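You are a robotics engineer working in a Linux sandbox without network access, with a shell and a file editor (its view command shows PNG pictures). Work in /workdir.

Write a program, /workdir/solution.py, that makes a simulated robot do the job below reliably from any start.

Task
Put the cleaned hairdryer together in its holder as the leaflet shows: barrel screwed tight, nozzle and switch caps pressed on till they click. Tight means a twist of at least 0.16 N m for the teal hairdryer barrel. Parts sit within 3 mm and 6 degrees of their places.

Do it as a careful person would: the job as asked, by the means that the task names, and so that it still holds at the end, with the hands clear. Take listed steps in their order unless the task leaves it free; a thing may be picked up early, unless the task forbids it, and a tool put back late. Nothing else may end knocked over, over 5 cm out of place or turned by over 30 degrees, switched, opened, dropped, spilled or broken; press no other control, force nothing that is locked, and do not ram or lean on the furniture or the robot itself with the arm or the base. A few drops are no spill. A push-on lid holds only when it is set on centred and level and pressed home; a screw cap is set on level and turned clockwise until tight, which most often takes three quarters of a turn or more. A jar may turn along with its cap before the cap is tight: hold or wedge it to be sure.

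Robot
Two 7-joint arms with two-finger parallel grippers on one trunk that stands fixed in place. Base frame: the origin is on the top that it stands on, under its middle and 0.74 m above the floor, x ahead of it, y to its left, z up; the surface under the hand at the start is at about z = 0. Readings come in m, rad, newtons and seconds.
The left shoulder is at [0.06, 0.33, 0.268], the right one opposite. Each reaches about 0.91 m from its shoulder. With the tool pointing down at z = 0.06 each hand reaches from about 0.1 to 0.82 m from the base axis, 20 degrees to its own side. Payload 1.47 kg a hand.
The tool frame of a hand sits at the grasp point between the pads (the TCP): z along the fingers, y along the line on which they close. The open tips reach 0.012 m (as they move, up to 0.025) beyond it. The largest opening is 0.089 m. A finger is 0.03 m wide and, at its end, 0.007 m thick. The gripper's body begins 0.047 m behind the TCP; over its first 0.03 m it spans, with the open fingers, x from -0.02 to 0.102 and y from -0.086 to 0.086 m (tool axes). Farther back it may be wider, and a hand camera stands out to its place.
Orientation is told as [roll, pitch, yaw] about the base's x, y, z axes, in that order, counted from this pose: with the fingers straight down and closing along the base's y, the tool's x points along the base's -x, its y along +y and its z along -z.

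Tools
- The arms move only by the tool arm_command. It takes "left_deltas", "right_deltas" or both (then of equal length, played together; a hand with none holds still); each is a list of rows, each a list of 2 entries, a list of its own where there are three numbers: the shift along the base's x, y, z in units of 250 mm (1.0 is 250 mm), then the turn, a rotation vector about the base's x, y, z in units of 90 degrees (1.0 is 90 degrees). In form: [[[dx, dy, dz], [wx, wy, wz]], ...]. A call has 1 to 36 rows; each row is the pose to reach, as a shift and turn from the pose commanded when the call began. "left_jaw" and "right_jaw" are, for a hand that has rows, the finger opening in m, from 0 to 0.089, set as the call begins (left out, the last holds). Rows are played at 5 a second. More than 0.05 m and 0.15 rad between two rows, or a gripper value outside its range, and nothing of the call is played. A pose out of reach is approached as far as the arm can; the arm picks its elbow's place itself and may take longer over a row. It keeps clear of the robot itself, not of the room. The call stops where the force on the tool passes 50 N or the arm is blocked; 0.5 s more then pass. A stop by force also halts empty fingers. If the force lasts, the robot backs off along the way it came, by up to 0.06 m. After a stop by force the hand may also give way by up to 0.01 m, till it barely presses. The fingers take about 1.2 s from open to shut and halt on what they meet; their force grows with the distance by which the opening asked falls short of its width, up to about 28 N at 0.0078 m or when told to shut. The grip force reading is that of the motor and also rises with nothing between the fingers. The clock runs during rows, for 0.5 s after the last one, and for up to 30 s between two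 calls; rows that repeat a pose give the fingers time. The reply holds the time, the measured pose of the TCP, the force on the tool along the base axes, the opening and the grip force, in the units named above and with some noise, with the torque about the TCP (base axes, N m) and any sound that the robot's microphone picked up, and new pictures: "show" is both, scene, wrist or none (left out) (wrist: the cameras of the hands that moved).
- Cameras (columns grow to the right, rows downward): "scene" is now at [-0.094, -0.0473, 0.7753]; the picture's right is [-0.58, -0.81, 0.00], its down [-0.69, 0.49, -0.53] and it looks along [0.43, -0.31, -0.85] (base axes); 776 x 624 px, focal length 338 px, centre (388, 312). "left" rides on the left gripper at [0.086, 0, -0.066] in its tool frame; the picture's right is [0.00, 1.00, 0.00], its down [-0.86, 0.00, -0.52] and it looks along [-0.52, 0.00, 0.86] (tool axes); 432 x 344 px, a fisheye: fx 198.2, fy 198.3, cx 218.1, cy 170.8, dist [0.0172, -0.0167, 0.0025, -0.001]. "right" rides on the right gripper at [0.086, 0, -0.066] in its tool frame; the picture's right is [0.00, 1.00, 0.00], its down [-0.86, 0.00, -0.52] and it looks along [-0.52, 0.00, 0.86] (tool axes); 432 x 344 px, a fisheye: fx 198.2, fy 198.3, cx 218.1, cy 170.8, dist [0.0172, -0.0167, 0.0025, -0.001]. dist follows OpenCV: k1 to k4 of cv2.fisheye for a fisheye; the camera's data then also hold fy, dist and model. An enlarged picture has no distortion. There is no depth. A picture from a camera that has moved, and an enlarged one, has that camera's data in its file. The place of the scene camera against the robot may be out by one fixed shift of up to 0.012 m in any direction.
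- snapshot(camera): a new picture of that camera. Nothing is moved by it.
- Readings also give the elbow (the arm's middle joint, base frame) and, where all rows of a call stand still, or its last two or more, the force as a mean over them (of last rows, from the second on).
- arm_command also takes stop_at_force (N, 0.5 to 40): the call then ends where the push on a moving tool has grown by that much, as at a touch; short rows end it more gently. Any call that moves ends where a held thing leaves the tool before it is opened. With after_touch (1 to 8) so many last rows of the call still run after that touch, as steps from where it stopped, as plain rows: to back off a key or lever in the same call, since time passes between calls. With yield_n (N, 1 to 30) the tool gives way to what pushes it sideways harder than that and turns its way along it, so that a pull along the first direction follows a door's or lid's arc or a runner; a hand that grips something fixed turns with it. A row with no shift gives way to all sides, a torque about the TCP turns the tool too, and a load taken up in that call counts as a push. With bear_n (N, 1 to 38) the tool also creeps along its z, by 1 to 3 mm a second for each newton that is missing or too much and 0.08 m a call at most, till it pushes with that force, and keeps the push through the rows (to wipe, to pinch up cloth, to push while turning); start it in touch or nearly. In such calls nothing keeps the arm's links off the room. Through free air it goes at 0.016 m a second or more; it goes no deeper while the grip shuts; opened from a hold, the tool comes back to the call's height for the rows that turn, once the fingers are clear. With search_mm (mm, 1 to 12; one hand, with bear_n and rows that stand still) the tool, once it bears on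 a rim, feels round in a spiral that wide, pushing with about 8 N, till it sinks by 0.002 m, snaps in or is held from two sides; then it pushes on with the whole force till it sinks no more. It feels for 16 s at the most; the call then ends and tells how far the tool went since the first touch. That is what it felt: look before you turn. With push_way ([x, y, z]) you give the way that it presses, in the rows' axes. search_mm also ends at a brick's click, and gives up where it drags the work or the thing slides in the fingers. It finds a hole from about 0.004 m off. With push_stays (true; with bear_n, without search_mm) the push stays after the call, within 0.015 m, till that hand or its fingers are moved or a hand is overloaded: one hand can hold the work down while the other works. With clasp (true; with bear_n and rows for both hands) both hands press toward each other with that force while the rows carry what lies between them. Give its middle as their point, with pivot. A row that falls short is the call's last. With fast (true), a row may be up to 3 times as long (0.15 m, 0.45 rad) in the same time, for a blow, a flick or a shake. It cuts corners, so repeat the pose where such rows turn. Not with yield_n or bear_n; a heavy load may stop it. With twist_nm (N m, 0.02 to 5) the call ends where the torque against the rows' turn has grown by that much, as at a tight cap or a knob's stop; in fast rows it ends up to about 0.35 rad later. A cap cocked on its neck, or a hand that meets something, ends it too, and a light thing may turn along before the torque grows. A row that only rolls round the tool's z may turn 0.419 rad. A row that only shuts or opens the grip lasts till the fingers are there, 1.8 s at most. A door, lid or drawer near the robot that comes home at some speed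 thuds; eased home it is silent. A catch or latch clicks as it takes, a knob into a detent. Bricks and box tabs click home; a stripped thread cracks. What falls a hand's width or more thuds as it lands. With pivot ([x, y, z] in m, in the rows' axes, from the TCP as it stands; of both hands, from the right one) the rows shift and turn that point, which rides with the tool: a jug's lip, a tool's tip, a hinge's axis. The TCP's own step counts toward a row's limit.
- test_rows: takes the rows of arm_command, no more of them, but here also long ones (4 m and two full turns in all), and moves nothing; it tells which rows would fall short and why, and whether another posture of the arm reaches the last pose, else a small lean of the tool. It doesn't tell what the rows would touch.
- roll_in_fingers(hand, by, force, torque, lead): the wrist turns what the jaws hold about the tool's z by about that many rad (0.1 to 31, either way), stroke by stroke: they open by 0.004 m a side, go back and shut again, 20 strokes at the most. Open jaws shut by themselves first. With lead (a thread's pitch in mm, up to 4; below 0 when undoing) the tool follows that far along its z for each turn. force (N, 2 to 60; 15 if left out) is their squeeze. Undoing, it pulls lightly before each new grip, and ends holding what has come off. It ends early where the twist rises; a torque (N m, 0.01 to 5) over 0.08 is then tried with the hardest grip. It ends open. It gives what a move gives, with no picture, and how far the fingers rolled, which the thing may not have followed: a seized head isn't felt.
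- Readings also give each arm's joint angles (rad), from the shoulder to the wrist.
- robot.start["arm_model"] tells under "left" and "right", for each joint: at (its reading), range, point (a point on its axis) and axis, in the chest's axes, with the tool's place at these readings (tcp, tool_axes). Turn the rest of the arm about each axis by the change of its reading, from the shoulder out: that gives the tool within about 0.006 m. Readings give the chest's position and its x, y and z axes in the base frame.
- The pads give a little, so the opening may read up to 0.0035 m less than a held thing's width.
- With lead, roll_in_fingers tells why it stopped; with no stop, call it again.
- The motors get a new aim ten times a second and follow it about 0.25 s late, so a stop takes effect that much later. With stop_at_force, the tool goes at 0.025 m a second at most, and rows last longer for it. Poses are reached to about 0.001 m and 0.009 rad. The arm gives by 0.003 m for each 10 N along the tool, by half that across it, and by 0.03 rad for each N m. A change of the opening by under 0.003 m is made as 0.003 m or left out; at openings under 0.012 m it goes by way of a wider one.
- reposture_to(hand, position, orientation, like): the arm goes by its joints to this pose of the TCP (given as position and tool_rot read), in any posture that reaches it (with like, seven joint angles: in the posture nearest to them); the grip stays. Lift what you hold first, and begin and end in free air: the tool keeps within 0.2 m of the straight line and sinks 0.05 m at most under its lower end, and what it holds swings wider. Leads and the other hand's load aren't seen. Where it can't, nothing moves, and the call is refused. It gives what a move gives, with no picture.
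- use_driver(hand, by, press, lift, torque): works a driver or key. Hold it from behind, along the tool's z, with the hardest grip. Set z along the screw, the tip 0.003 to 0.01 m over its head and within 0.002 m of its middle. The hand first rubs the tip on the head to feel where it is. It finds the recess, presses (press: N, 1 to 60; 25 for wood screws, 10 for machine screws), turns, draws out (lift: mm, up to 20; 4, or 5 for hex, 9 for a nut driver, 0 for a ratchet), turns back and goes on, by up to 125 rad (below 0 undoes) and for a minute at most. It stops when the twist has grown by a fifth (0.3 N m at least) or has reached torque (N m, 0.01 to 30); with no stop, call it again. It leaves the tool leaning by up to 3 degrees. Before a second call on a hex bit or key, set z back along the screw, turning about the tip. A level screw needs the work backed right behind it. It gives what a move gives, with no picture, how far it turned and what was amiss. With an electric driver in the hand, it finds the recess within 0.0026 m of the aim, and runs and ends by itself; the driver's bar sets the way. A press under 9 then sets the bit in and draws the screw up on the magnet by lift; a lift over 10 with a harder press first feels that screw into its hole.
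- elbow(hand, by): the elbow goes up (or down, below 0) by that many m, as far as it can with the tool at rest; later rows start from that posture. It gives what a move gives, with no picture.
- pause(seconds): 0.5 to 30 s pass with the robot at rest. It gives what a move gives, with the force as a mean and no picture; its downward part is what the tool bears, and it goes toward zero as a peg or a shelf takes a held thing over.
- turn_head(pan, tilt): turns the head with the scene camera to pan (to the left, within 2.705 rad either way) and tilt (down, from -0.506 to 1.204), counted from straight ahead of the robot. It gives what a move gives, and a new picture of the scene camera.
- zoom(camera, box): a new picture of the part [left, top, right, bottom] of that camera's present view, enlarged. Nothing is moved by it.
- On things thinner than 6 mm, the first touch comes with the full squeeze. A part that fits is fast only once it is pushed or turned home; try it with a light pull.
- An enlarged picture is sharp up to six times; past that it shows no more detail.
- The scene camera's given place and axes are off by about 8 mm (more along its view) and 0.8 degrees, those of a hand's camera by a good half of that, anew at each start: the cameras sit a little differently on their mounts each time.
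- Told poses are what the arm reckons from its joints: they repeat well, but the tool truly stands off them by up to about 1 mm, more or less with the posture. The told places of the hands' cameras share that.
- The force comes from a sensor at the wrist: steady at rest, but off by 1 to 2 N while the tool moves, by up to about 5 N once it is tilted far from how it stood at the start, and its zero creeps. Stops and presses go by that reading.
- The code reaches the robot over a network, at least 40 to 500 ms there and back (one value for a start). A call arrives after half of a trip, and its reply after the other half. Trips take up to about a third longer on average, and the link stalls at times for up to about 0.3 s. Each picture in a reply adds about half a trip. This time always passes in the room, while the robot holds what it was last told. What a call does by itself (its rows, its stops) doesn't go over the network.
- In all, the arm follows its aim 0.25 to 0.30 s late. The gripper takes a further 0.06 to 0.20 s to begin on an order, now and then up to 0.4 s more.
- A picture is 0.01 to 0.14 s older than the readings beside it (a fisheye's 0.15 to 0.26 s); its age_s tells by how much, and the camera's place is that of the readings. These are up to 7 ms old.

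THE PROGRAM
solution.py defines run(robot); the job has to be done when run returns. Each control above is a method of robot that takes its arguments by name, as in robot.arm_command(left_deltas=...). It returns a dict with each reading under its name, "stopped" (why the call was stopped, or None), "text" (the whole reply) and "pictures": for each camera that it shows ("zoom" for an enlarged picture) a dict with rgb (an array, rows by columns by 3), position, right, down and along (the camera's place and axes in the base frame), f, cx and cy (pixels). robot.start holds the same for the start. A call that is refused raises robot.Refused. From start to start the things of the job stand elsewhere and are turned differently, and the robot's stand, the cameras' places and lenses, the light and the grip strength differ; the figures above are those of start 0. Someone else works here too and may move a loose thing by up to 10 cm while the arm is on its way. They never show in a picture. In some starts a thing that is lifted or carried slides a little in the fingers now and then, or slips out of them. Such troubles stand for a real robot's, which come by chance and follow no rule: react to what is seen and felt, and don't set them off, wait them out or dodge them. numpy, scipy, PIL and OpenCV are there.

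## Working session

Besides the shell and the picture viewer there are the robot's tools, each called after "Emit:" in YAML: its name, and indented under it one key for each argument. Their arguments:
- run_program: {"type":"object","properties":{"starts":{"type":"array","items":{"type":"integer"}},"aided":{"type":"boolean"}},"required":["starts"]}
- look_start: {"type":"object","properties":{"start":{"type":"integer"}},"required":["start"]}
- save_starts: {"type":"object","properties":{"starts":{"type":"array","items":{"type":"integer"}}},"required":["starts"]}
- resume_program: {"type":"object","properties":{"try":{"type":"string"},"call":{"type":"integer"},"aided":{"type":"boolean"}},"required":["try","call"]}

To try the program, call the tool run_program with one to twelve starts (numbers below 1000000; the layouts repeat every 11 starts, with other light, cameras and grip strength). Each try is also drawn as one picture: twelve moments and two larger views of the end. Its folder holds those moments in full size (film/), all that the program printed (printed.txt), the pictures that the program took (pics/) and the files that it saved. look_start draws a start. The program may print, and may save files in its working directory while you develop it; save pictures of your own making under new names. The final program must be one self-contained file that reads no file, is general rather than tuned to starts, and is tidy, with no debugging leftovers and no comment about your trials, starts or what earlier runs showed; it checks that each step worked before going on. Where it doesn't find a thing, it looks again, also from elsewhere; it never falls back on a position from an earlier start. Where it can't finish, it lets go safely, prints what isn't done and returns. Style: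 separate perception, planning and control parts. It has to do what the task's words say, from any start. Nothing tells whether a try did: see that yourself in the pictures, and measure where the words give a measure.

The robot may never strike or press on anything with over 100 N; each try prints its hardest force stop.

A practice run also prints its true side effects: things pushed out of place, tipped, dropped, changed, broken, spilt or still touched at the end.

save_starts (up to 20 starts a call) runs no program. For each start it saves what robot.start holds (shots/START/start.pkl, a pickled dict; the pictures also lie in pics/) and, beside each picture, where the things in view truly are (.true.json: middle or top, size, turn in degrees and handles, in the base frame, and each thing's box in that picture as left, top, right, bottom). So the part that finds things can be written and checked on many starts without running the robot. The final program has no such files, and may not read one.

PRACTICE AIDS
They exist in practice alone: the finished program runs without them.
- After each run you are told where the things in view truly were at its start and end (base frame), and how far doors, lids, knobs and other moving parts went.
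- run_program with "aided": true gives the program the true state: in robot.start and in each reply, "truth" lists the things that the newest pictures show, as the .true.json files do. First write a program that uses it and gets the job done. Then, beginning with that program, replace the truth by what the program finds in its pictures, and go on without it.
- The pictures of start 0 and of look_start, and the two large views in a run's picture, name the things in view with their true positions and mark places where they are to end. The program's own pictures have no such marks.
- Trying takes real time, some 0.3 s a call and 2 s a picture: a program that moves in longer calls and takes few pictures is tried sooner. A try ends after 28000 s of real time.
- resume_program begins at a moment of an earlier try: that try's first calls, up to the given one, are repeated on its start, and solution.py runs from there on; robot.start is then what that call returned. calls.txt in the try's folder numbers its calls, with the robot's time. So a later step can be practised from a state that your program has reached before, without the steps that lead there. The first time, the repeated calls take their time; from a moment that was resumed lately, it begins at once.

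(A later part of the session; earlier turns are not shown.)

```bash
cd /workdir; cat src/a_base.py src/b_shapes.py
```

```text
"""Puts the hairdryer together in its holder, in the order that its leaflet shows.

The parts are found, and their poses measured, by laying edge models of them over the pictures of the right
hand's camera. The right arm does all the work; the left one is swung out of the way.
Lengths are in mm and angles in rad. A pose is a 4 x 4 matrix, in the base frame unless its name says otherwise.
"""
from dataclasses import dataclass, field, replace
from functools import cached_property, lru_cache, partial
from itertools import islice, product

import cv2
import numpy as np
from scipy.ndimage import maximum_filter, uniform_filter
from scipy.spatial.transform import Rotation

# ======================================================================================================================
# Geometry
# ======================================================================================================================

DEG = np.pi / 180
UP = np.array([0.0, 0.0, 1.0])


def shift(x, y, z):
    pose = np.eye(4)
    pose[:3, 3] = x, y, z
    return pose


def turn(x, y, z):
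    """The pose that turns by the rotation vector (x, y, z)."""
    pose = np.eye(4)
    pose[:3, :3] = cv2.Rodrigues(np.array([x, y, z], float))[0]
    return pose


def inverse(pose):
    return np.linalg.inv(pose)


def apply(pose, points):
    return np.asarray(points) @ pose[:3, :3].T + pose[:3, 3]


def place_of(pose):
    return pose[:3, 3]


def moved(pose, by):
    return shift(*by) @ pose


def at_height(pose, z):
    return moved(pose, UP * (z - pose[2, 3]))


def turn_between(start, end):
    """The rotation vector, about the base's axes, that takes one orientation to the other."""
    return Rotation.from_matrix(end[:3, :3] @ start[:3, :3].T).as_rotvec()


def wrapped(angle):
    return (angle + np.pi) % (2 * np.pi) - np.pi


def bearing(vector):
    return float(np.arctan2(vector[1], vector[0]))


def toward(angle):
    return np.array([np.cos(angle), np.sin(angle), 0.0])


def tilt_of(pose):
    return float(np.arccos(np.clip(pose[2, 2], -1, 1)))


def apart(a, b):
    """The distance between two places, seen from above."""
    return float(np.hypot(a[0] - b[0], a[1] - b[1]))


def thinned(points, size=4.0):
    return points[np.unique(np.round(points / size), axis=0, return_index=True)[1]]


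def tool_pose(place, heading, lean=0.0):
    """Fingers down, the camera's side facing `heading` and lowered by `lean`; the fingers close level."""
    return shift(*place) @ turn(0, 0, heading) @ turn(0, lean, 0) @ turn(np.pi, 0, 0)


def heading_of(tool):
    return bearing(tool[:3, 1]) + np.pi / 2


def lean_of(tool):
    return float(np.arctan2(-tool[2, 0], -tool[2, 2]))


def straight(start, end, step=45.0, swing=0.14):
    """Poses on the straight way from `start` (left out) to `end`."""
    way, rotation = place_of(end) - place_of(start), turn_between(start, end)
    count = max(1, int(np.ceil(max(np.linalg.norm(way) / step, np.linalg.norm(rotation) / swing))))
    poses = []
    for share in np.arange(1, count + 1) / count:
        pose = turn(*rotation * share) @ start
        pose[:3, 3] = place_of(start) + way * share
        poses.append(pose)
    return poses


def through(corners, step=45.0, swing=0.14):
    return [pose for a, b in zip(corners, corners[1:]) for pose in straight(a, b, step, swing)]


# ======================================================================================================================
# Models of the things
# ======================================================================================================================

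SAMPLING = 3.5  # between the samples on a model's edges


def unit(vectors):
    return vectors / np.maximum(np.linalg.norm(vectors, axis=-1, keepdims=True), 1e-9)


def edge_samples(starts, ends, left, right, sharp):
    """Rows of (point, direction, normal of either face, is it sharp) along straight edges."""
    starts, ends, left, right = (np.reshape(a, (-1, 3)) for a in np.broadcast_arrays(starts, ends, left, right))
    count = max(1, round(np.linalg.norm(ends - starts, axis=1).mean() / SAMPLING))
    rest = np.c_[unit(ends - starts), left, right, np.full(len(starts), float(sharp))]
    return np.vstack([np.c_[starts + (ends - starts) * (i + 0.5) / count, rest] for i in range(count)])


def drawn(corners, normal=UP):
    """Edge samples of a line that is drawn on a flat face."""
    return np.vstack([edge_samples(np.array(a, float), np.array(b, float), normal, normal, True)
                      for a, b in zip(corners, corners[1:])])


def rectangle(x, y, z, length, width):
    return drawn([(x + a * length / 2, y + b * width / 2, z) for a, b in ((1, 1), (-1, 1), (-1, -1), (1, -1), (1, 1))])


def circle(radius, z, count=12, x=0.0, y=0.0):
    return np.array([toward(a) * radius + (x, y, z) for a in np.linspace(0, 2 * np.pi, count, endpoint=False)])


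class Turned:
    """A solid round about z. Its profile of (radius, z, is it a sharp edge) runs outward, up the outside, and inward.

    `squash` lists (z, ratio) where the section is narrower in y; a `power` above 2 squares the section off.
    """

    def __init__(self, profile, at=None, squash=((0, 1),), power=2):
        self.profile, self.squash, self.power = np.array(profile, float), np.array(squash, float).T, power
        self.at = np.eye(4) if at is None else at
        heights = self.profile[:, 1]
        self.outside = self.profile[np.flatnonzero(heights == heights.min())[-1]:np.argmax(heights) + 1]

    def contains(self, points, slack):
        x, y, z = np.moveaxis(apply(inverse(self.at), points), -1, 0)
        radii, heights = self.outside[:, 0], self.outside[:, 1]
        reach = (np.abs(x) ** self.power + np.abs(y / np.interp(z, *self.squash)) ** self.power) ** (1 / self.power)
        bore, floor, _ = self.profile[-1]
        hollow = (reach < bore - slack) & (z > floor + slack) & (floor < heights[-1])
        within = (reach < np.interp(z, heights, radii) + slack) & (z > heights[0] - slack) & (z < heights[-1] + slack)
        return within & ~hollow

    def edges(self):
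        count = 4 * max(6, round(self.profile[:, 0].max() * np.pi / 2 / SAMPLING))
        angle = np.linspace(0, 2 * np.pi, count, endpoint=False)

        def rings(angles):
            x, y = np.cos(angles), np.sin(angles)
            scale = (np.abs(x) ** self.power + np.abs(y) ** self.power) ** (-1 / self.power)
            rows = [(0, self.profile[0, 1], 0), *self.profile, (0, self.profile[-1, 1], 0)]
            return apply(self.at, [np.c_[r * scale * x, r * scale * y * np.interp(z, *self.squash), z + 0 * x]
                                   for r, z, _ in rows])

        ring = rings(angle)
        around = rings(angle + 1e-3) - rings(angle - 1e-3)
        normal = unit(np.cross(around[1:] + around[:-1], ring[1:] - ring[:-1]))
        before, after = unit(normal + np.roll(normal, 1, 1)), unit(normal + np.roll(normal, -1, 1))
        rims = [np.c_[ring[i], unit(around[i]), normal[i - 1], normal[i], np.full(count, sharp)]
                for i, sharp in enumerate(self.profile[:, 2], 1)]
        walls = [edge_samples(ring[i], ring[i + 1], before[i], after[i], False) for i in range(1, len(ring) - 2)]
        return np.vstack(rims + walls)


class Prism:
    """A convex outline of (x, z) corners, listed counter-clockwise and drawn out from -y to y."""

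    def __init__(self, corners, y, at=None):
        self.corners, self.y, self.at = np.insert(np.array(corners, float), 1, 0, axis=1), y, np.eye(4) if at is None else at
        self.normals = unit(np.cross((0, 1, 0), np.roll(self.corners, -1, 0) - self.corners))

    def contains(self, points, slack):
        local = apply(inverse(self.at), points)
        beyond = local @ self.normals.T - (self.corners * self.normals).sum(1)
        return np.all(beyond < slack, axis=-1) & (np.abs(local[..., 1]) < self.y + slack)

    def edges(self):
        corners, normals, side = apply(self.at, self.corners), self.normals @ self.at[:3, :3].T, self.at[:3, 1]
        rows = []
        for i, corner in enumerate(corners):
            rows.append(edge_samples(corner - side * self.y, corner + side * self.y, normals[i - 1], normals[i], True))
            rows += [edge_samples(corners[i - 1] + out * self.y, corner + out * self.y, normals[i - 1], out, True)
                     for out in (side, -side)]
        return np.vstack(rows)


def block(x0, x1, y, z0, z1, at=None):
    return Prism([(x0, z0), (x1, z0), (x1, z1), (x0, z1)], y, at)


@dataclass(eq=False)
class Shape:
    """What a thing is made of and looks like, in its own frame: z up from the middle of its foot."""
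    name: str
    solids: list
    lines: list = field(default_factory=list)  # edges that are not those of its solids
    colours: dict = field(default_factory=dict)  # colour: points on the surface that have it
    extras: list = field(default_factory=list)  # solids whose edges are too faint to measure by
    period: float = 0.0  # the turn about z after which it looks the same; 0 for a round thing
    rests: tuple = ((0, 0),)  # how it may lie on a flat top: its tilt, and its turn about its own z, in degrees

    @cached_property
    def edges(self):
        return np.vstack([solid.edges() for solid in self.solids] + self.lines)

    @cached_property
    def face_offsets(self):
        return (self.edges[:, 6:12].reshape(-1, 2, 3) * self.edges[:, None, :3]).sum(2)

    @cached_property
    def points(self):
        """Points all over its surface."""
        return thinned(np.vstack([solid.edges()[:, :3] for solid in self.solids + self.extras]), 3)

    @cached_property
    def middle(self):
        return (self.points.min(0) + self.points.max(0)) / 2

    @cached_property
    def radius(self):
        return float(np.linalg.norm(self.points - self.middle, axis=1).max())

    @cached_property
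    def height(self):
        return float(max(solid.edges()[:, 2].max() for solid in self.solids))

    def contains(self, points, slack=0.0):
        inside = np.zeros(len(points), bool)
        near = np.linalg.norm(points - self.middle, axis=1) < self.radius + abs(slack) + SAMPLING
        if near.any():
            inside[near] = np.any([solid.contains(points[near], slack) for solid in self.solids + self.extras], axis=0)
        return inside


@dataclass(eq=False)
class Body:
    """A shape at a pose."""
    shape: Shape
    pose: np.ndarray

    @property
    def place(self):
        return place_of(self.pose)

    @property
    def middle(self):
        return apply(self.pose, self.shape.middle)

    @property
    def points(self):
        return apply(self.pose, self.shape.points)

    def contains(self, points, slack=0.0):
        return self.shape.contains(apply(inverse(self.pose), points), slack)


class Relief:
    """How high some bodies reach over each place of the table, once they are widened by `margin`."""

    CELL, CELLS = 2.5, 800  # its middle is the origin

    def __init__(self, bodies, margin=0):
        heights = np.zeros((self.CELLS, self.CELLS), np.float32)
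        for body in bodies:
            box = zip(body.points.min(0) - 1, body.points.max(0) + 1)
            grid = np.mgrid[[slice(low, high, 2) for low, high in box]].reshape(3, -1).T
            filling = np.vstack([grid[body.contains(grid)], body.points])
            np.maximum.at(heights, self.cells(filling), filling[:, 2])
        self.heights = maximum_filter(heights, 2 * int(margin / self.CELL) + 1)

    def cells(self, points):
        return tuple(np.clip(points[..., i] / self.CELL + self.CELLS / 2, 0, self.CELLS - 1).astype(int) for i in (0, 1))

    def gaps(self, points):
        """How far the points are over it."""
        return points[..., 2] - self.heights[self.cells(points)]


def wall(radius, low, high, count=12):
    return np.vstack([circle(radius, z, count) for z in np.linspace(low, high, 3)])


def patch(x, y, z, length, width):
    return np.array([(x + a * length / 2, y + b * width / 2, z) for a in (-1, 0, 1) for b in (-1, 1)])


def post(inner, outer, width, at):
    """A post of the holder, with its lead-in."""
    return Prism([(inner, PLATE_Z), (outer, PLATE_Z), (outer, 35.3), (inner + 3.1, 35.3), (inner, 30.2)], width / 2, at)


STEM_X = {"red": 62.3, "blue": 98.3}  # the switches on the housing's handle
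PATCH_Z = 30.0
PLATE_Z = 12.0
ALONG_X = turn(0, np.pi / 2, 0)

HOLDER = Shape(
    "holder",
    [block(-59.6, 159.6, 49.8, 0, 11)] + [post(34.1, 46, 13.6, turn(0, 0, a * DEG)) for a in (60, -60, 135, -135)]
    + [post(17, 28, 15.2, shift(128.2, 0, 0) @ turn(0, 0, a * DEG)) for a in (90, -90)],
    lines=[drawn([*ring, ring[0]]) for x in (-48.4, 148.4) for y in (-38.5, 38.5) for ring in [circle(3.8, 13, 8, x, y)]],
    colours={"grey": np.vstack([patch(x, 0, PLATE_Z, 50, w) for x in (-20, 50, 120) for w in (20, 70)])},
    period=2 * np.pi)

HOUSING = Shape(
    "housing",
    [Turned([(33, 0, 0), (33, 43.5, 1), (29.1, 43.5, 0), (29.1, 53.5, 1), (27.1, 53.5, 1), (27.1, 3.5, 0)]),
     Turned([(14, 28, 0), (14, 139, 0), (10.3, 142, 0)], shift(0, 0, 14) @ ALONG_X, squash=((0, 1.12),), power=5.5)],
    lines=[rectangle(x, 0, PATCH_Z, 26.2, 18.4) for x in STEM_X.values()],
    extras=[Turned([(9, 142, 0), (8, 156, 0)], shift(0, 0, 14) @ ALONG_X)]
    + [Turned([(3, PATCH_Z, 0), (3, 38, 0)], shift(x, 0, 0)) for x in STEM_X.values()],
    colours={"teal": np.vstack([wall(33, 10, 38, 8), patch(126, 0, 28, 16, 18)]),
             **{colour: patch(x, 0, PATCH_Z, 20, 13) for colour, x in STEM_X.items()}},
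    period=2 * np.pi)

FILTER = Shape(
    "filter",
    [Turned([(25.5, 0, 0), (25.5, 4.4, 1), (22.55, 4.4, 1), (6.5, 4.4, 1), (6.5, 19.4, 0), (5.5, 20.9, 0)])],
    colours={"pale": np.vstack([circle(24, 4.4), circle(2, 21, 4)]), "grey": circle(16, 4.4)},
    rests=((0, 0), (140.5, 0)))

MOTOR = Shape(
    "motor", [Turned([(22.45, 0, 1), (25.5, 0, 0), (25.5, 28.4, 1), (22.45, 28.4, 1), (13.7, 28.4, 0), (13.7, 41.7, 1), (13.7, 45.6, 1),
                      (13.7, 60.4, 0), (11.55, 64.7, 1)])],
    colours={"black": np.vstack([wall(25.4, 6, 22), circle(24, 28)]), "steel": circle(6, 65)},
    rests=((0, 0), (90, 0), (108.3, 0)))

COIL = Shape(
    "coil",
    [Turned([(14.7, 0, 1), (17.5, 0, 0), (18.2, 1, 1), (18.2, 16.5, 1), (15, 16.5, 0)])]
    + [Prism([(-18.2, 17), (18.2, 17), (18.2, 62), (15.5, 68), (-15.5, 68), (-18.2, 62)], 0.6, turn(0, 0, a * DEG))
       for a in (0, 60, 120)],
    colours={"copper": wall(17.7, 26, 54)}, extras=[Turned([(17.7, 21, 0), (17.7, 58, 0)])], period=60 * DEG, rests=((0, 0), (90, 0), (90, 30)))

SLEEVE = Shape(
    "sleeve", [Turned([(19.4, 0, 1), (21.1, 0, 1), (21.1, 91, 1), (19.4, 91, 1), (19.4, 85, 0)])],
    colours={"beige": wall(21.1, 20, 75)}, rests=((0, 0), (90, 0)))

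BARREL = Shape(
    "barrel",
    [Turned([(29.5, 0, 1), (32, 0, 1), (32.2, 2, 0), (32.4, 6.5, 1), (32.7, 12, 0), (31.7, 19, 0), (29.9, 26, 0), (27.9, 32, 0),
             (26.3, 40, 0), (26.1, 50, 0), (25.4, 70, 0), (25.1, 89.5, 1), (22.2, 89.5, 0), (22.2, 104.7, 1),
             (19.5, 104.7, 1), (19.5, 98, 0)])],
    colours={"teal": np.vstack([circle(r, z) for r, z in ((31.7, 19), (26.3, 40), (25.4, 70), (22.2, 98))])},
    rests=((0, 0), (95.6, 0)))

GRILLE = Shape(
    "grille", [Turned([(17.5, 0, 0), (18.3, 6.2, 0), (22.1, 6.2, 0), (22.1, 15.4, 1), (15.95, 15.4, 1), (15.95, 12, 0)])],
    colours={"steel": np.vstack([circle(19, 15.5), circle(1, 15.5, 3)])}, rests=((0, 0), (90, 0), (180, 0)))

NOZZLE = Shape(
    "nozzle", [Turned([(23, 0, 1), (26, 0, 1), (26, 25.7, 0), (29, 62, 1), (27, 62.01, 1), (27, 60, 0)],
                      squash=((25.7, 1), (62, 0.224), (62.01, 0.17)))],
    colours={"black": np.vstack([wall(26, 5, 24), circle(1, 45) * (27.6, 15.5, 1)])}, period=np.pi,
    rests=((0, 0), (118.2, 90), (90, 90)))

CAPS = {colour: Shape(colour + " cap", [Turned([(8, 0, 0), (8, 12.2, 0), (6.7, 13.8, 0)])],
                      colours={colour: np.vstack([circle(4, 14, 6), circle(8, 7, 8)])},
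                      rests=((0, 0), (90, 0), (180, 0))) for colour in STEM_X}

PARTS = [HOUSING, FILTER, MOTOR, COIL, SLEEVE, BARREL, GRILLE, NOZZLE, *CAPS.values()]

BASES = {"right": np.array([60.0, -330.0, 0.0]), "left": np.array([60.0, 330.0, 0.0])}
STAND = Body(Shape("robot's mast and bases", [Turned([(radius, 0, 0), (radius, 330, 0)], shift(*place)) for place, radius in (
    ((0, 0, 0), 55), (BASES["right"], 65), (BASES["left"], 65))]), np.eye(4))

FULLY_OPEN = 89.0


def fingertips(opening):
    """How far the fingertips reach beyond the tool's origin: they swing on links as the gripper shuts."""
    return 12 + 55 * (np.sqrt(1 - (0.644 - (FULLY_OPEN - opening) / 110) ** 2) - 0.765)


@lru_cache(maxsize=256)
def gripper(opening):
    """The gripper, its camera and the wrist in the tool's frame, for an opening in whole mm."""
    tip, half = fingertips(opening), opening / 2
    widest = min(half + 45, 86)
    knuckle = [(half, -70), (widest, -70), (widest, -45), (half + 17, tip - 42), (half, tip - 42)]
    fingers = [solid for at in (turn(0, 0, np.pi / 2), turn(0, 0, -np.pi / 2)) for solid in (
        block(half, half + 7, 15, tip - 42, tip, at), block(half, half + 13, 8, tip - 42, tip - 9, at),
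        Prism(knuckle, 14, at))]
    return Shape("gripper", fingers + [
        block(-23, 23, 52, -80, -47), block(-38, 38, 52, -165, -78), block(-58, -33, 25, -128, -85),
        block(70, 103, 22, -105, -72), Turned([(50, -290, 0), (50, -200, 0), (40, -195, 0), (40, -160, 0)])])
```

```bash
cd /workdir; cat src/c_vision.py
```

```text
# ======================================================================================================================
# Perception
# ======================================================================================================================

DIRECTIONS = 8  # edge directions that are told apart in a search


def tones_of(rgb, blur):
    """A picture on a scale on which a contrast counts alike in light and shade."""
    return cv2.GaussianBlur(np.log(rgb.astype(np.float32) + 50), (0, 0), blur)


def in_percent(shares):
    return np.round(shares * 100).astype(np.int8)


class Mount:
    """How the hand's camera truly sits against its told pose."""

    def __init__(self):
        self.error = np.eye(4)


class View:
    """A picture of the hand's camera, with the gripper as it stood in it."""

    def __init__(self, picture, mount, hand):
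        self.rgb, self.mount, self.hand, self.levels = picture["rgb"], mount, hand, {}
        self.focus = np.array([picture["f"], picture.get("fy", picture["f"])])
        self.centre = np.array([picture["cx"], picture["cy"]])
        self.fisheye = picture["dist"] if picture.get("model") == "fisheye" else None
        self.told = shift(*np.array(picture["position"]) * 1000)
        self.told[:3, :3] = Rotation.from_matrix(np.c_[picture["right"], picture["down"], picture["along"]]).as_matrix()

    @property
    def pose(self):
        return self.told @ self.mount.error

    @property
    def eye(self):
        return place_of(self.pose)

    def bend(self, angle):
        return 1 + sum(k * angle ** (2 * i) for i, k in enumerate(self.fisheye, 1))

    def pixels(self, local):
        """Where points in the camera's frame show."""
        if self.fisheye is None:
            return self.centre + self.focus * local[..., :2] / np.maximum(local[..., 2:], 1e-3)
        off = np.linalg.norm(local[..., :2], axis=-1, keepdims=True) + 1e-9
        angle = np.arctan2(off, local[..., 2:])
        return self.centre + self.focus * angle * self.bend(angle) * local[..., :2] / off

    def project(self, points):
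        return self.pixels(apply(inverse(self.pose), points))

    def rays(self, pixels):
        """The directions, in the base frame, in which these pixels look."""
        flat = (np.asarray(pixels, float) - self.centre) / self.focus
        if self.fisheye is not None:
            angle = bent = np.linalg.norm(flat, axis=1, keepdims=True) + 1e-9
            for _ in range(4):
                angle = bent / self.bend(angle)
            flat = flat * np.tan(angle) / bent
        return unit(np.c_[flat, np.ones(len(flat))] @ self.pose[:3, :3].T)

    def frames(self, pixels, border=4):
        return np.all((pixels > border) & (pixels < np.array(self.rgb.shape[1::-1]) - 1 - border), axis=-1)

    @cached_property
    def ground(self):
        """The place on the table in the middle of the picture."""
        ray = self.rays([np.array(self.rgb.shape[1::-1]) / 2])[0]
        return self.eye - ray * self.eye[2] / min(ray[2], -0.3)

    def shows(self, body):
        """Whether some of the body may lie within the picture."""
        return bool(self.frames(self.project(body.middle), -body.shape.radius / self.grain(body.middle)))

    def grain(self, place):
        """The size of a pixel at this place."""
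        return max(apply(inverse(self.pose), place)[2], 1.0) / self.focus[0]

    def coarser(self, factor):
        """The same view with pixels about that many times as large."""
        level = int(np.clip(round(2 * np.log2(factor)), 0, 5))
        if level and level not in self.levels:
            scale = 2 ** (-level / 2)
            small = self.levels[level] = object.__new__(View)
            small.mount, small.hand, small.fisheye, small.told = self.mount, self.hand, self.fisheye, self.told
            small.rgb = cv2.resize(self.rgb, None, fx=scale, fy=scale, interpolation=cv2.INTER_AREA)
            small.focus, small.centre = self.focus * scale, (self.centre + 0.5) * scale - 0.5
        return self.levels.get(level, self)

    @cached_property
    def tones(self):
        return tones_of(self.rgb, blur=0.8)

    @cached_property
    def clear(self):
        """The pixels that the gripper does not cover."""
        mask = np.ones(self.rgb.shape[:2], np.uint8)
        for solid in self.hand.shape.solids:
            local = apply(inverse(self.pose) @ self.hand.pose, solid.edges()[:, :3])
            local = local[local[:, 2] > 20]
            if len(local) > 2:
                cv2.fillConvexPoly(mask, cv2.convexHull(np.round(self.pixels(local)).astype(np.int32)), 0)
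        return cv2.erode(mask, np.ones((7, 7), np.uint8), borderValue=0).astype(bool)

    @cached_property
    def edge_maps(self):
        """For each direction, how much more like an edge than their surroundings the pixels look, in percent."""
        tones = tones_of(self.rgb, blur=1.06)
        dx, dy = cv2.Sobel(tones, -1, 1, 0) / 8, cv2.Sobel(tones, -1, 0, 1) / 8
        slopes = np.array([np.linalg.norm(dx * np.sin(a) - dy * np.cos(a), axis=2)
                           for a in np.arange(DIRECTIONS, dtype=np.float32) * np.float32(np.pi / DIRECTIONS)])
        maps = np.clip((slopes - 1.5 * np.roll(slopes, DIRECTIONS // 2, 0) - 0.006) / 0.025, 0, 1)
        maps = np.array([cv2.dilate(m, np.ones((3, 3), np.uint8)) for m in maps])
        return in_percent(maps - cv2.blur(maps.mean(0), (21, 21)))

    @cached_property
    def colour_maps(self):
        """For each colour of the models, how well the pixels match it, in percent. The table sets the white balance."""
        red, green, blue = np.moveaxis(np.log(cv2.GaussianBlur(self.rgb.astype(np.float32), (0, 0), 1.2) + 8), 2, 0)
        warm, cool, light = red - green, blue - green, np.maximum(np.maximum(red, green), blue)
        table = (warm > 0) & (warm < 0.25) & (cool > -0.35) & (cool < -0.08) & (light > 4.2)
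        usual = [np.median(c[table]) for c in (warm, cool, light)] if table.mean() > 0.05 else (0.1, -0.18, 5.0)
        warm, cool, light = warm - usual[0], cool - usual[1], light - usual[2]

        def above(value, low, high):
            return np.clip((value - low) / (high - low), 0, 1)

        plain = above(np.hypot(warm + 0.08, cool - 0.17), 0.35, 0.2)
        matches = {"teal": above(warm, -0.2, -0.45) * above(cool, 0.55, 0.35),
                   "red": above(warm, 0.35, 0.7) * above(cool, -0.2, 0),
                   "blue": above(cool, 0.4, 0.65),
                   "copper": cv2.dilate(above(warm, 0.06, 0.2) * above(cool, -0.02, -0.14), np.ones((3, 3), np.uint8)),
                   "black": above(light, -0.4, -0.8) * plain,
                   "grey": above(cool, 0.04, 0.12) * above(light, -1.3, -0.9) * plain,
                   "steel": above(cool, -0.05, 0.07) * above(light, -1.2, -0.8) * plain,
                   "pale": above(cool, 0, 0.08) * above(light, -0.35, -0.05) * plain,
                   "beige": above(cool, 0.1, 0.02) * above(np.hypot(warm, cool + 0.08), 0.4, 0.25)}
        return {colour: in_percent(match) for colour, match in matches.items()}


def in_sight(points, eye, bodies):
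    """Which of the points no body hides from the eye."""
    seen = np.ones(len(points), bool)
    for body in bodies:
        rays = unit(eye - points)
        to_middle = body.middle - points
        along = (to_middle * rays).sum(1)
        half = np.sqrt(np.maximum(body.shape.radius ** 2 - (to_middle ** 2).sum(1) + along ** 2, 0))
        first, last = np.maximum(along - half, 1.5), np.minimum(along + half, np.linalg.norm(eye - points, axis=1) - 20)
        ask = seen & (last > first)
        if ask.any():
            steps = np.linspace(first[ask], last[ask], int((last - first)[ask].max() / 3) + 2).T
            probes = points[ask, None] + rays[ask, None] * steps[..., None]
            seen[ask] = ~body.contains(probes.reshape(-1, 3), -0.4).reshape(steps.shape).any(1)
    return seen


def outline(body, eye, blockers, most=None):
    """The points and directions of the edges that a body shows to the eye past the blockers."""
    rows = body.shape.edges
    local = apply(inverse(body.pose), eye)
    left, right = (rows[:, 6:12].reshape(-1, 2, 3) @ local > body.shape.face_offsets).T
    rows = rows[(left != right) | (left & (rows[:, 12] > 0))]
    if most:
        rows = rows[::len(rows) // most + 1]
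    points, ways = apply(body.pose, rows[:, :3]), rows[:, 3:6] @ body.pose[:3, :3].T
    seen = in_sight(points, eye, blockers)
    return points[seen], ways[seen]


def likeness(body, view, offsets, blockers=(), least=0.7):
    """How well the view shows the body moved by each offset (0 to about 1); nan where under `least` of it is seen."""
    back = inverse(view.pose)
    shifts = (np.asarray(offsets) @ back[:3, :3].T).astype(np.float32)[:, None]
    height, width = view.clear.shape

    def look_up(points, maps, layers=0):
        pixels = view.pixels(apply(back, points).astype(np.float32) + shifts)
        column, row = (np.clip(pixels[..., i] + 0.5, 0, size - 1).astype(int) for i, size in enumerate((width, height)))
        usable = view.clear[row, column]
        return (maps[layers, row, column] * usable).sum(1) / 100, usable.sum(1)

    matches = []
    for colour, spots in body.shape.colours.items():
        spots = apply(body.pose, spots)
        total, used = look_up(spots[in_sight(spots, view.eye, blockers)], view.colour_maps[colour][None])
        matches.append((total + 0.05) / (used + 0.1))
    colour = np.mean(matches, axis=0)
    if colour.max() < 0.2 and not blockers:
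        return np.zeros(len(shifts))
    points, ways = outline(body, view.eye, blockers, most=130)
    if len(points) < 10:
        return np.full(len(shifts), np.nan)
    across = view.project(points + ways) - view.project(points)
    layers = np.round(np.arctan2(across[:, 1], across[:, 0]) * DIRECTIONS / np.pi).astype(int) % DIRECTIONS
    found, count = look_up(points, view.edge_maps, layers)
    score = found / np.maximum(count, 1) * (0.2 + 0.8 * colour) / 0.7
    return np.where(count > least * len(points), score, np.nan)


def nearest_edges(view, pixels, normals, reach):
    """How far along its normal, within `reach` pixels, an edge lies from each pixel, and how clear it is."""
    steps = np.arange(-reach - 1, reach + 1.01, 0.5)
    profile = 0
    for aside in (-2, 0, 2):
        at = (pixels + aside * normals[:, ::-1] * (-1, 1))[:, None] + steps[:, None] * normals[:, None]
        profile = profile + cv2.remap(view.tones, at.astype(np.float32), None, cv2.INTER_CUBIC,
                                      borderMode=cv2.BORDER_REPLICATE) / 3
    slope = np.linalg.norm(profile[:, 2:] - profile[:, :-2], axis=2)
    peak = (slope[:, 1:-1] >= slope[:, :-2]) & (slope[:, 1:-1] > slope[:, 2:])
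    merit = peak * np.clip(slope[:, 1:-1] - 0.01, 0, 0.08) * np.exp(-(steps[2:-2] / reach) ** 2)
    rows, best = np.arange(len(pixels)), merit.argmax(1) + 1
    before, top, after = slope[rows, best - 1], slope[rows, best], slope[rows, best + 1]
    offset = steps[best + 1] + 0.25 * (before - after) / np.minimum(before - 2 * top + after, -1e-9)
    return np.where(merit.any(1), offset, 0), np.clip((top - 0.01) / 0.04, 0, 1) * merit.any(1)


class Fit:
    """A body that is to be laid over pictures, and how far it may shift along and turn about the axes of `about`."""

    def __init__(self, body, slack, about=None):
        self.body, self.slack, self.first = body, np.array(slack, float), body.pose
        self.about = shift(*body.place) if about is None else about

    def set(self, step):
        self.body.pose = self.about @ nudge(step) @ inverse(self.about) @ self.first


def nudge(step):
    """The pose of a small shift and turn, given as six numbers."""
    return shift(*step[:3]) @ turn(*step[3:])


def edge_misses(fit, view, others, span):
    """How far the body's edges miss the picture's, and how that changes as the body or the camera moves."""
    points, ways = outline(fit.body, view.eye, [fit.body, *others])
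    pixels = view.project(points)
    keep = view.frames(pixels)
    points, ways, pixels = points[keep], ways[keep], pixels[keep]
    if len(points) < 5:
        return None
    normals = unit((view.project(points + 0.1 * ways) - pixels)[:, ::-1] * (-1, 1))
    window = max(2.0, span / view.grain(fit.body.middle))
    miss, weight = nearest_edges(view, pixels, normals, window)
    seen = apply(inverse(view.pose), points)
    pull = np.stack([((view.pixels(seen + 0.1 * axis) - pixels) * normals).sum(1) * 10 for axis in np.eye(3)], axis=1)
    own = pull @ view.pose[:3, :3].T @ fit.about[:3, :3]
    return (miss, weight, np.full(len(miss), window / 3),
            np.c_[own, np.cross(apply(inverse(fit.about), points), own)], -np.c_[pull, np.cross(seen, pull)])


def align(fits, views, others=(), reach=3.0, calibrate=0.0):
    """Moves the bodies till their edges lie on those in the views; tells for each what share of them then does.

    `reach` is how far off an edge may be at first. With `calibrate`, the camera's mount is fitted as well: 1 leaves it
    as free as it is at the start.
    """
    mount, first_error = views[0].mount, views[0].mount.error
    slack = np.concatenate([fit.slack for fit in fits] + [np.repeat([6, 0.015], 3) * calibrate])
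    state, shares = np.zeros(len(slack)), np.zeros(len(fits))
    for span in np.geomspace(reach, 0.5, 7):
        blocks = []
        for index, fit in enumerate(fits):
            around = [*others, *(other.body for other in fits if other is not fit)]
            for view in views:
                found = view.shows(fit.body) and edge_misses(fit, view, [view.hand, *around], span)
                if found:
                    slope = np.zeros((len(found[0]), len(slack)))
                    slope[:, 6 * index:6 * index + 6], slope[:, -6:] = found[3:]
                    blocks.append((*found[:3], slope * slack, np.full(len(slope), index)))
        if not blocks:
            return np.zeros(len(fits))
        miss, weight, tolerance, slope, owner = (np.concatenate(column) for column in zip(*blocks))
        step = np.zeros(len(slack))
        for _ in range(6):
            trust = weight / (tolerance ** 2 + (miss - slope @ step) ** 2) / 10
            step = np.linalg.solve(slope.T * trust @ slope + np.eye(len(slack)), slope.T @ (trust * miss) - state)
        state += step
        for fit, values in zip(fits, (state * slack).reshape(-1, 6)):
            fit.set(values)
        mount.error = first_error @ nudge((state * slack)[-6:])
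        agreeing = weight * (np.abs(miss - slope @ step) < 2 * tolerance)
        shares = np.bincount(owner, agreeing, len(fits)) / np.maximum(np.bincount(owner, minlength=len(fits)), 1)
    return shares


def resting(shape, rest, place):
    """The shape as it lies on the table with its middle over a place, tilted toward x."""
    tilt, spin = np.multiply(rest, DEG)
    pose = turn(0, tilt, 0) @ turn(0, 0, spin) @ shift(*-shape.middle)
    return Body(shape, moved(pose, (*place[:2], -(apply(pose, shape.points)[:, 2].min() if tilt else pose[2, 3]))))


def is_lying(body):
    return bool(np.sin(tilt_of(body.pose)) > 0.3)


def likely_poses(body, views, spread, swing, grain):
    """Yields the poses that the views suggest for a body that may slide by `spread` and turn by `swing`, best first.

    The views are taken with pixels of the size `grain`, and the poses tried three of those apart.
    """
    shape, centre, step, tile = body.shape, body.middle * (1, 1, 0), 3 * grain, 20
    axis = np.arange(-spread, spread + step, step)
    grid = centre + np.stack(np.meshgrid(axis, axis, 0.0, indexing="ij"), axis=-1)[:, :, 0]
    swing = min(swing, np.pi if is_lying(body) else shape.period / 2)
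    angles = np.linspace(-swing, swing, int(np.ceil(2 * swing * shape.radius / (1.5 * step))) + 1)
    poses = [turn(0, 0, angle) @ moved(body.pose, -centre) for angle in angles]
    total, seen = np.zeros((2, len(poses), len(axis), len(axis)), np.float32)
    for view in views:
        view = view.coarser(grain / view.grain(view.ground))
        tinted = np.max([view.colour_maps[colour] for colour in shape.colours], axis=0) > 50
        busy = view.edge_maps.max(0) > 50
        size = int(min(shape.radius, 25) / grain) * 2 + 1
        likely = cv2.dilate(tinted.astype(np.uint8), np.ones((size // 2, size // 2), np.uint8))
        likely &= cv2.dilate(busy.astype(np.uint8), np.ones((size + 12, size + 12), np.uint8))
        pixels = view.project(grid + UP * body.middle[2])
        framed = view.frames(pixels)
        column, row = np.moveaxis((pixels * framed[..., None]).astype(int), -1, 0)
        framed &= view.clear[row, column]
        worth = framed & (likely[row, column] > 0)
        scores = np.tile(np.where(framed, 0, np.nan).astype(np.float32), (len(poses), 1, 1))
        for i, j in np.unique(np.argwhere(worth) // tile, axis=0) * tile:
            cells = np.nonzero(worth[i:i + tile, j:j + tile])
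            places = grid[i:i + tile, j:j + tile][cells]
            anchor = places.mean(0)
            for score, pose in zip(scores, poses):
                trial = Body(shape, moved(pose, anchor))
                score[i:i + tile, j:j + tile][cells] = likeness(trial, view, places - anchor, [trial] * (spread < 50))
        seen += np.isfinite(scores)
        total += np.isfinite(scores) * maximum_filter(np.nan_to_num(scores), (1, 3, 3))
    merit = uniform_filter(total / (seen + 0.5), (1, 3, 3))
    while merit.max() > 0.15:
        index, *cell = np.unravel_index(merit.argmax(), merit.shape)
        yield Body(shape, moved(poses[index], grid[tuple(cell)]))
        near = np.linalg.norm(grid - grid[tuple(cell)], axis=-1) < max(12, 0.5 * shape.radius)
        merit[(np.abs(wrapped(angles - angles[index])) < 2.3)[:, None, None] & near] = 0


def sightings(body, views, spread, others=(), most=3):
    """The likeliest poses of a body that are clear of the other bodies: found coarsely, then each more finely."""
    grain = float(np.clip(body.shape.radius / 32, 0.9, 3))
    rough = (found for found in likely_poses(body, views, spread, np.pi, grain)
             if not any(other.contains(found.points, -3 * grain).any() for other in others))
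    return [next(likely_poses(found, views, 7 * grain, 0.4, max(0.6 * grain, 0.9)), found)
            for found in islice(rough, most)]


def attitudes(shape, step):
    """Poses about `step` rad apart, in which a shape may be turned about its middle."""
    def around(span, lever):
        return np.linspace(0, span, int(span * lever / step) + 1, endpoint=False)

    for tilt in np.arange(0, np.pi + step / 2 if len(shape.rests) > 1 else 0.6, step):
        spins, headings = around(shape.period, np.sin(tilt) / 2), around(2 * np.pi, 1 if shape.period else np.sin(tilt))
        for spin, heading in product(spins, headings):
            yield turn(0, 0, heading) @ turn(0, tilt, 0) @ turn(0, 0, spin) @ shift(*-shape.middle)


def perches(points, places, relief, give):
    """The shifts over the places by which a body of these points would rest on the relief, wholly or in part.

    It touches where it is less than `give` over the relief, and it has to touch on all sides of the origin.
    """
    gaps = relief.gaps(places[:, None] + points)
    lowest = gaps.min(1)
    sides = (gaps < lowest[:, None] + give) @ (points @ circle(1, 0, 8).T > -give)
    return (places - np.outer(lowest, UP))[sides.all(1) & (lowest < points[:, 2].min() - 2)]


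def perched_sightings(shape, views, relief, centre, spread, most=10):
    """The likeliest poses in which a shape lies on other things, or leans on them, within `spread` of `centre`."""
    grain = float(np.clip(shape.radius / 28, 0.9, 3))
    views, step, found = [view.coarser(grain / view.grain(view.ground)) for view in views], 2.5 * grain, []
    tile = np.mgrid[-50:50:step, -50:50:step, :1].reshape(3, -1).T
    tiles = [tile + centre + (x, y, 0) for x, y in product(np.arange(50 - spread, spread, 100), repeat=2)]
    tiles = [tile[relief.gaps(tile[:, None] + shape.radius * np.vstack([circle(1, 0), circle(0.5, 0)])).min(1) < 0]
             for tile in tiles]
    sample = thinned(shape.points, 1.3 * step)
    for pose, tile in product(attitudes(shape, 2.3 * step / shape.radius), filter(len, tiles)):
        shifts = perches(apply(pose, sample), tile, relief, give=step)
        if len(shifts):
            trial = Body(shape, moved(pose, shifts.mean(0)))
            scores = np.array([likeness(trial, view, shifts - shifts.mean(0)) for view in views])
            merits = np.nansum(scores, axis=0) / (np.isfinite(scores).sum(0) + 1)
            found.append((merits.max(), Body(shape, moved(pose, shifts[merits.argmax()]))))
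    best = []
    for _, body in sorted(found, key=lambda pair: -pair[0]):
        if len(best) < most and sum(apart(body.middle, other.middle) < 10 for other in best) < 3:
            best.append(body)
    return best


def on_table(body, slack=8.0):
    """The fit of a body that may slide and turn on the table, and roll if it lies on its side."""
    lying = is_lying(body)
    about = shift(*body.middle) @ turn(0, 0, bearing(body.pose[:3, 2]))
    return Fit(body, (slack, slack, 0, 0.15 * lying, 0, 0.15 * bool(lying or body.shape.period)), about)


def certainty(body, views, others=()):
    """How well the views agree that the body is there (0 to about 1); nan if none shows its place."""
    scores = [likeness(body, view.coarser(0.9 / view.grain(body.middle)), np.zeros((1, 3)), [body, *others])[0]
              for view in views if view.shows(body)]
    scores = [score for score in scores if np.isfinite(score)]
    return float(np.mean(scores)) if scores else np.nan


def stereo_points(views):
    """Points on the surfaces around, found by matching the marks in each view with those in the next two."""
    finder, marks, points = cv2.SIFT_create(contrastThreshold=0.015), [], []
    for view in views:
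        keys, looks = finder.detectAndCompute(cv2.cvtColor(view.rgb, cv2.COLOR_RGB2GRAY), view.clear.astype(np.uint8))
        if len(keys) > 10:
            marks.append((view, view.rays([key.pt for key in keys]), np.sqrt(looks / looks.sum(1, keepdims=True))))
    for index, (view, rays, looks) in enumerate(marks):
        for other, other_rays, other_looks in marks[index + 1:index + 3]:
            base = other.eye - view.eye
            unlike = np.sqrt(np.maximum(2 - 2 * looks @ other_looks.T, 0))
            unlike[np.abs(unit(np.cross(base, rays)) @ other_rays.T) > 0.012] = 2
            match, ranked = unlike.argmin(1), np.sort(unlike, axis=1)
            good = (ranked[:, 0] < 0.45) & (ranked[:, 0] < 0.8 * ranked[:, 1])
            good &= unlike.argmin(0)[match] == np.arange(len(match))
            a, b = rays[good], other_rays[match[good]]
            cosine = (a * b).sum(1)
            depth = (a @ base - cosine * (b @ base)) / np.maximum(1 - cosine ** 2, 1e-6)
            points.append((view.eye + a * depth[:, None])[(depth > 100) & (depth < 800) & (cosine < np.cos(0.12))])
    return np.vstack(points) if points else np.zeros((0, 3))


def boards_among(points, border=25.0, spacing=10.0):
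    """Points all over the upright boards (leaflets, furniture) on which these scattered points lie."""
    random, boards = np.random.default_rng(0), [np.zeros((0, 3))]
    while len(points) >= 12:
        corners = points[random.integers(len(points), size=(3, 1500))]
        normals = unit(np.cross(corners[1] - corners[0], corners[2] - corners[0]))
        votes = np.abs(points @ normals.T - (corners[0] * normals).sum(1)) < 4
        votes &= np.linalg.norm(points[:, None] - corners[0], axis=2) < 250
        votes &= np.linalg.norm(normals[:, :2], axis=1) > 0.65
        on = votes[:, votes.sum(0).argmax()]
        if on.sum() < 12:
            break
        for _ in range(3):
            middle = points[on].mean(0)
            normal = np.linalg.svd(points[on] - middle, full_matrices=False)[2][2]
            along = unit(np.cross(UP, normal))
            slope = np.cross(normal, along)
            across, up, off = ((points - middle) @ np.c_[along, slope, normal]).T
            spots = np.sort(np.r_[across[np.abs(off) < 6], -np.inf, 0, np.inf])
            gaps = np.nonzero(np.diff(spots) > 60)[0]
            left, right = spots[gaps + 1][spots[gaps + 1] <= 0].max(), spots[gaps][spots[gaps] >= 0].min()
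            within = (across >= left) & (across <= right)
            on = on | within & (np.abs(off) < 6)
        grid = np.meshgrid(np.arange(left - border, right + border, spacing),
                           np.arange(-middle[2] / max(slope[2], 0.5), up[on].max() + border, spacing))
        boards.append(middle + np.outer(grid[0], along) + np.outer(grid[1], slope))
        points = points[~(on | within & (np.abs(off) < 25))]
    return np.vstack(boards)
```

```bash
cd /workdir; cat src/d_scene.py
```

```text
TABLE_MIDDLE, TABLE_SPREAD = (260, -330), 520  # of the square in which things are looked for


class Scene:
    """What is known of the things around the robot."""

    def __init__(self):
        self.fixed, self.loose, self.boards = {}, {}, np.zeros((0, 3))  # the first two give a shape's body
        self.overview = []

    def bodies(self, but=None):
        return [body for body in (*self.fixed.values(), *self.loose.values()) if body.shape is not but]

    def top(self, body):
        """The height of a body, or of the hairdryer as far as it is put together if that is higher."""
        return max(other.points[:, 2].max() for other in (body, *self.fixed.values()))

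    def lay_over(self, fit, views):
        """Lays a body over the views; gives the share of its edges that fit, and how sure it is to be there."""
        body, others = fit.body, self.bodies(but=fit.body.shape)
        share = align([fit], views, others, reach=max(4.0, body.shape.radius / 8))[0]
        return share, certainty(body, views, others)

    def merit(self, body, views):
        """How well the views show a body that may be on the table; 0 if they don't."""
        share, sure = self.lay_over(on_table(body), views)
        return share + 0.3 * min(sure, 0.7) + 0.04 * (tilt_of(body.pose) < 0.1) if share > 0.6 and sure > 0.25 else 0.0

    def still_shows(self, body, view):
        """Whether a close view, in which the fingers may hide much, shows a loose body at about its place."""
        share, sure = self.lay_over(on_table(body), [view])
        return share > 0.4 and not sure < 0.2

    def shows_afloat(self, body, views):
        """Whether the views show a body at about its pose, from which it may be shifted and tilted in any way."""
        return self.lay_over(Fit(body, (3, 3, 5, 0.04, 0.04, 0.08 * bool(body.shape.period))), views)[0] > 0.45

    def find_holder(self):
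        """Finds the holder in the overview, and by it roughly the camera's mount."""
        views = self.overview
        for body in sightings(resting(HOLDER, HOLDER.rests[0], TABLE_MIDDLE), views, TABLE_SPREAD, most=1):
            align([on_table(body)], views, reach=14)
            share = align([on_table(body)], views, reach=8, calibrate=1)[0]
            reverse = Body(HOLDER, body.pose @ shift(100, 0, 0) @ turn(0, 0, np.pi))
            body = max(body, reverse, key=lambda way_round: certainty(way_round, views))
            if share > 0.5 and certainty(body, views) > 0.4:
                self.fixed[HOLDER] = body
        return HOLDER in self.fixed

    def find_parts(self):
        """Looks in the overview for the parts whose places aren't known."""
        for part in PARTS:
            if part not in self.loose and part not in self.fixed:
                self.find(part, self.overview, TABLE_MIDDLE, TABLE_SPREAD, least=0.7)

    def find(self, shape, views, centre, spread, least):
        """Looks within `spread` of `centre` for a loose part, however it lies, that shows with a merit of `least`."""
        others, best, most = [STAND, *self.bodies(but=shape)], None, least
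        for rest in shape.rests:
            for body in sightings(resting(shape, rest, centre), views, spread, others):
                merit = self.merit(body, views)
                if merit > most:
                    self.loose[shape], best, most = body, body, merit
            if most > 0.95:
                centre, spread = best.middle, 30
        return best is not None

    def calibrate(self, bodies, views, reach, freedom=1.0):
        """Fits the camera's mount together with the places of the holder and of these bodies."""
        others = [body for body in self.loose.values() if body not in bodies]
        align([on_table(body, 3) for body in (self.fixed[HOLDER], *bodies)], views, others, reach, freedom)

    def find_boards(self, views):
        points = stereo_points(views)
        points = points[(points[:, 2] > 25) & ~np.any([body.contains(points, 20) for body in self.bodies()], axis=0)]
        self.boards = boards_among(points)

    def gone(self, view):
        """The loose parts whose places the view shows without them."""
        return [body for body in self.loose.values() if view.frames(view.project(body.middle), 20)
                and certainty(body, [view], self.bodies(but=body.shape)) < 0.2]

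    def bare(self, place, radius):
        """Whether the table is bare around this place."""
        spots, tints = place + np.vstack([circle(radius, 0), circle(radius / 2, 0, 6)]), []
        for view in self.overview:
            pixels = view.project(spots)
            column, row = pixels[view.frames(pixels)].astype(int).T
            tints += list(view.colour_maps["beige"][row, column][view.clear[row, column]])
        return len(tints) > 10 and np.mean(tints) > 80


def fit_in_hand(body, view, others, lean=0.0, aside=4.0):
    """Lays a held body over the view; gives the share of its edges that fit, and its pose.

    It may tip between the pads, slide along the fingers (or at the angle `lean` to them), and `aside` across that.
    The nozzle, which is held by its round foot, may also spin.
    """
    pads, spins, found = view.hand.pose @ shift(0, 0, 12) @ turn(0, lean, 0), body.shape is NOZZLE, []
    for spin in (0, -0.07, 0.07) if spins else (0,):
        fit = Fit(Body(body.shape, body.pose @ turn(0, 0, spin)), (aside, 0.3, 4, 0.003, 0.08, 0.04 * spins), pads)
        found.append((align([fit], [view], others, reach=2.5)[0], fit.body.pose))
    return max(found, key=lambda pair: pair[0])


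def find_in_hand(body, view, others):
    """The same for a body that may have slid far. One view hardly tells depth, so the plainest slide is preferred."""
    tool, shape, found = view.hand.pose, body.shape, []
    small = view.coarser(0.7 / view.grain(place_of(tool)))
    for lean, aside in {(0, 0), (round(lean_of(tool), 1), 0), (0, 4)}:
        pads = tool @ shift(0, 0, 12) @ turn(0, lean, 0)
        slides = np.array(list(product(np.arange(-2 * aside, 2 * aside + 1) * 1.5, [0], np.arange(-6, 22, 1.5))))
        slides, guesses = slides @ pads[:3, :3].T, []
        for pitch in np.arange(-4, 5) * min(0.1, 3 / shape.radius):
            tipped = Body(shape, pads @ turn(0, pitch, 0) @ inverse(pads) @ body.pose)
            scores = np.nan_to_num(likeness(tipped, small, slides, [tipped, view.hand], least=0.2))
            guesses.append((scores.max(), Body(shape, moved(tipped.pose, slides[scores.argmax()]))))
        for guess in [body] + [guess for _, guess in sorted(guesses, key=lambda pair: -pair[0])[:2]]:
            share, pose = fit_in_hand(guess, view, others, lean, aside + 0.3)
            found.append((share + 0.05 * (guess is body) + 0.08 * (aside == 0), share, pose))
    return max(found, key=lambda entry: entry[0])[1:]
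```

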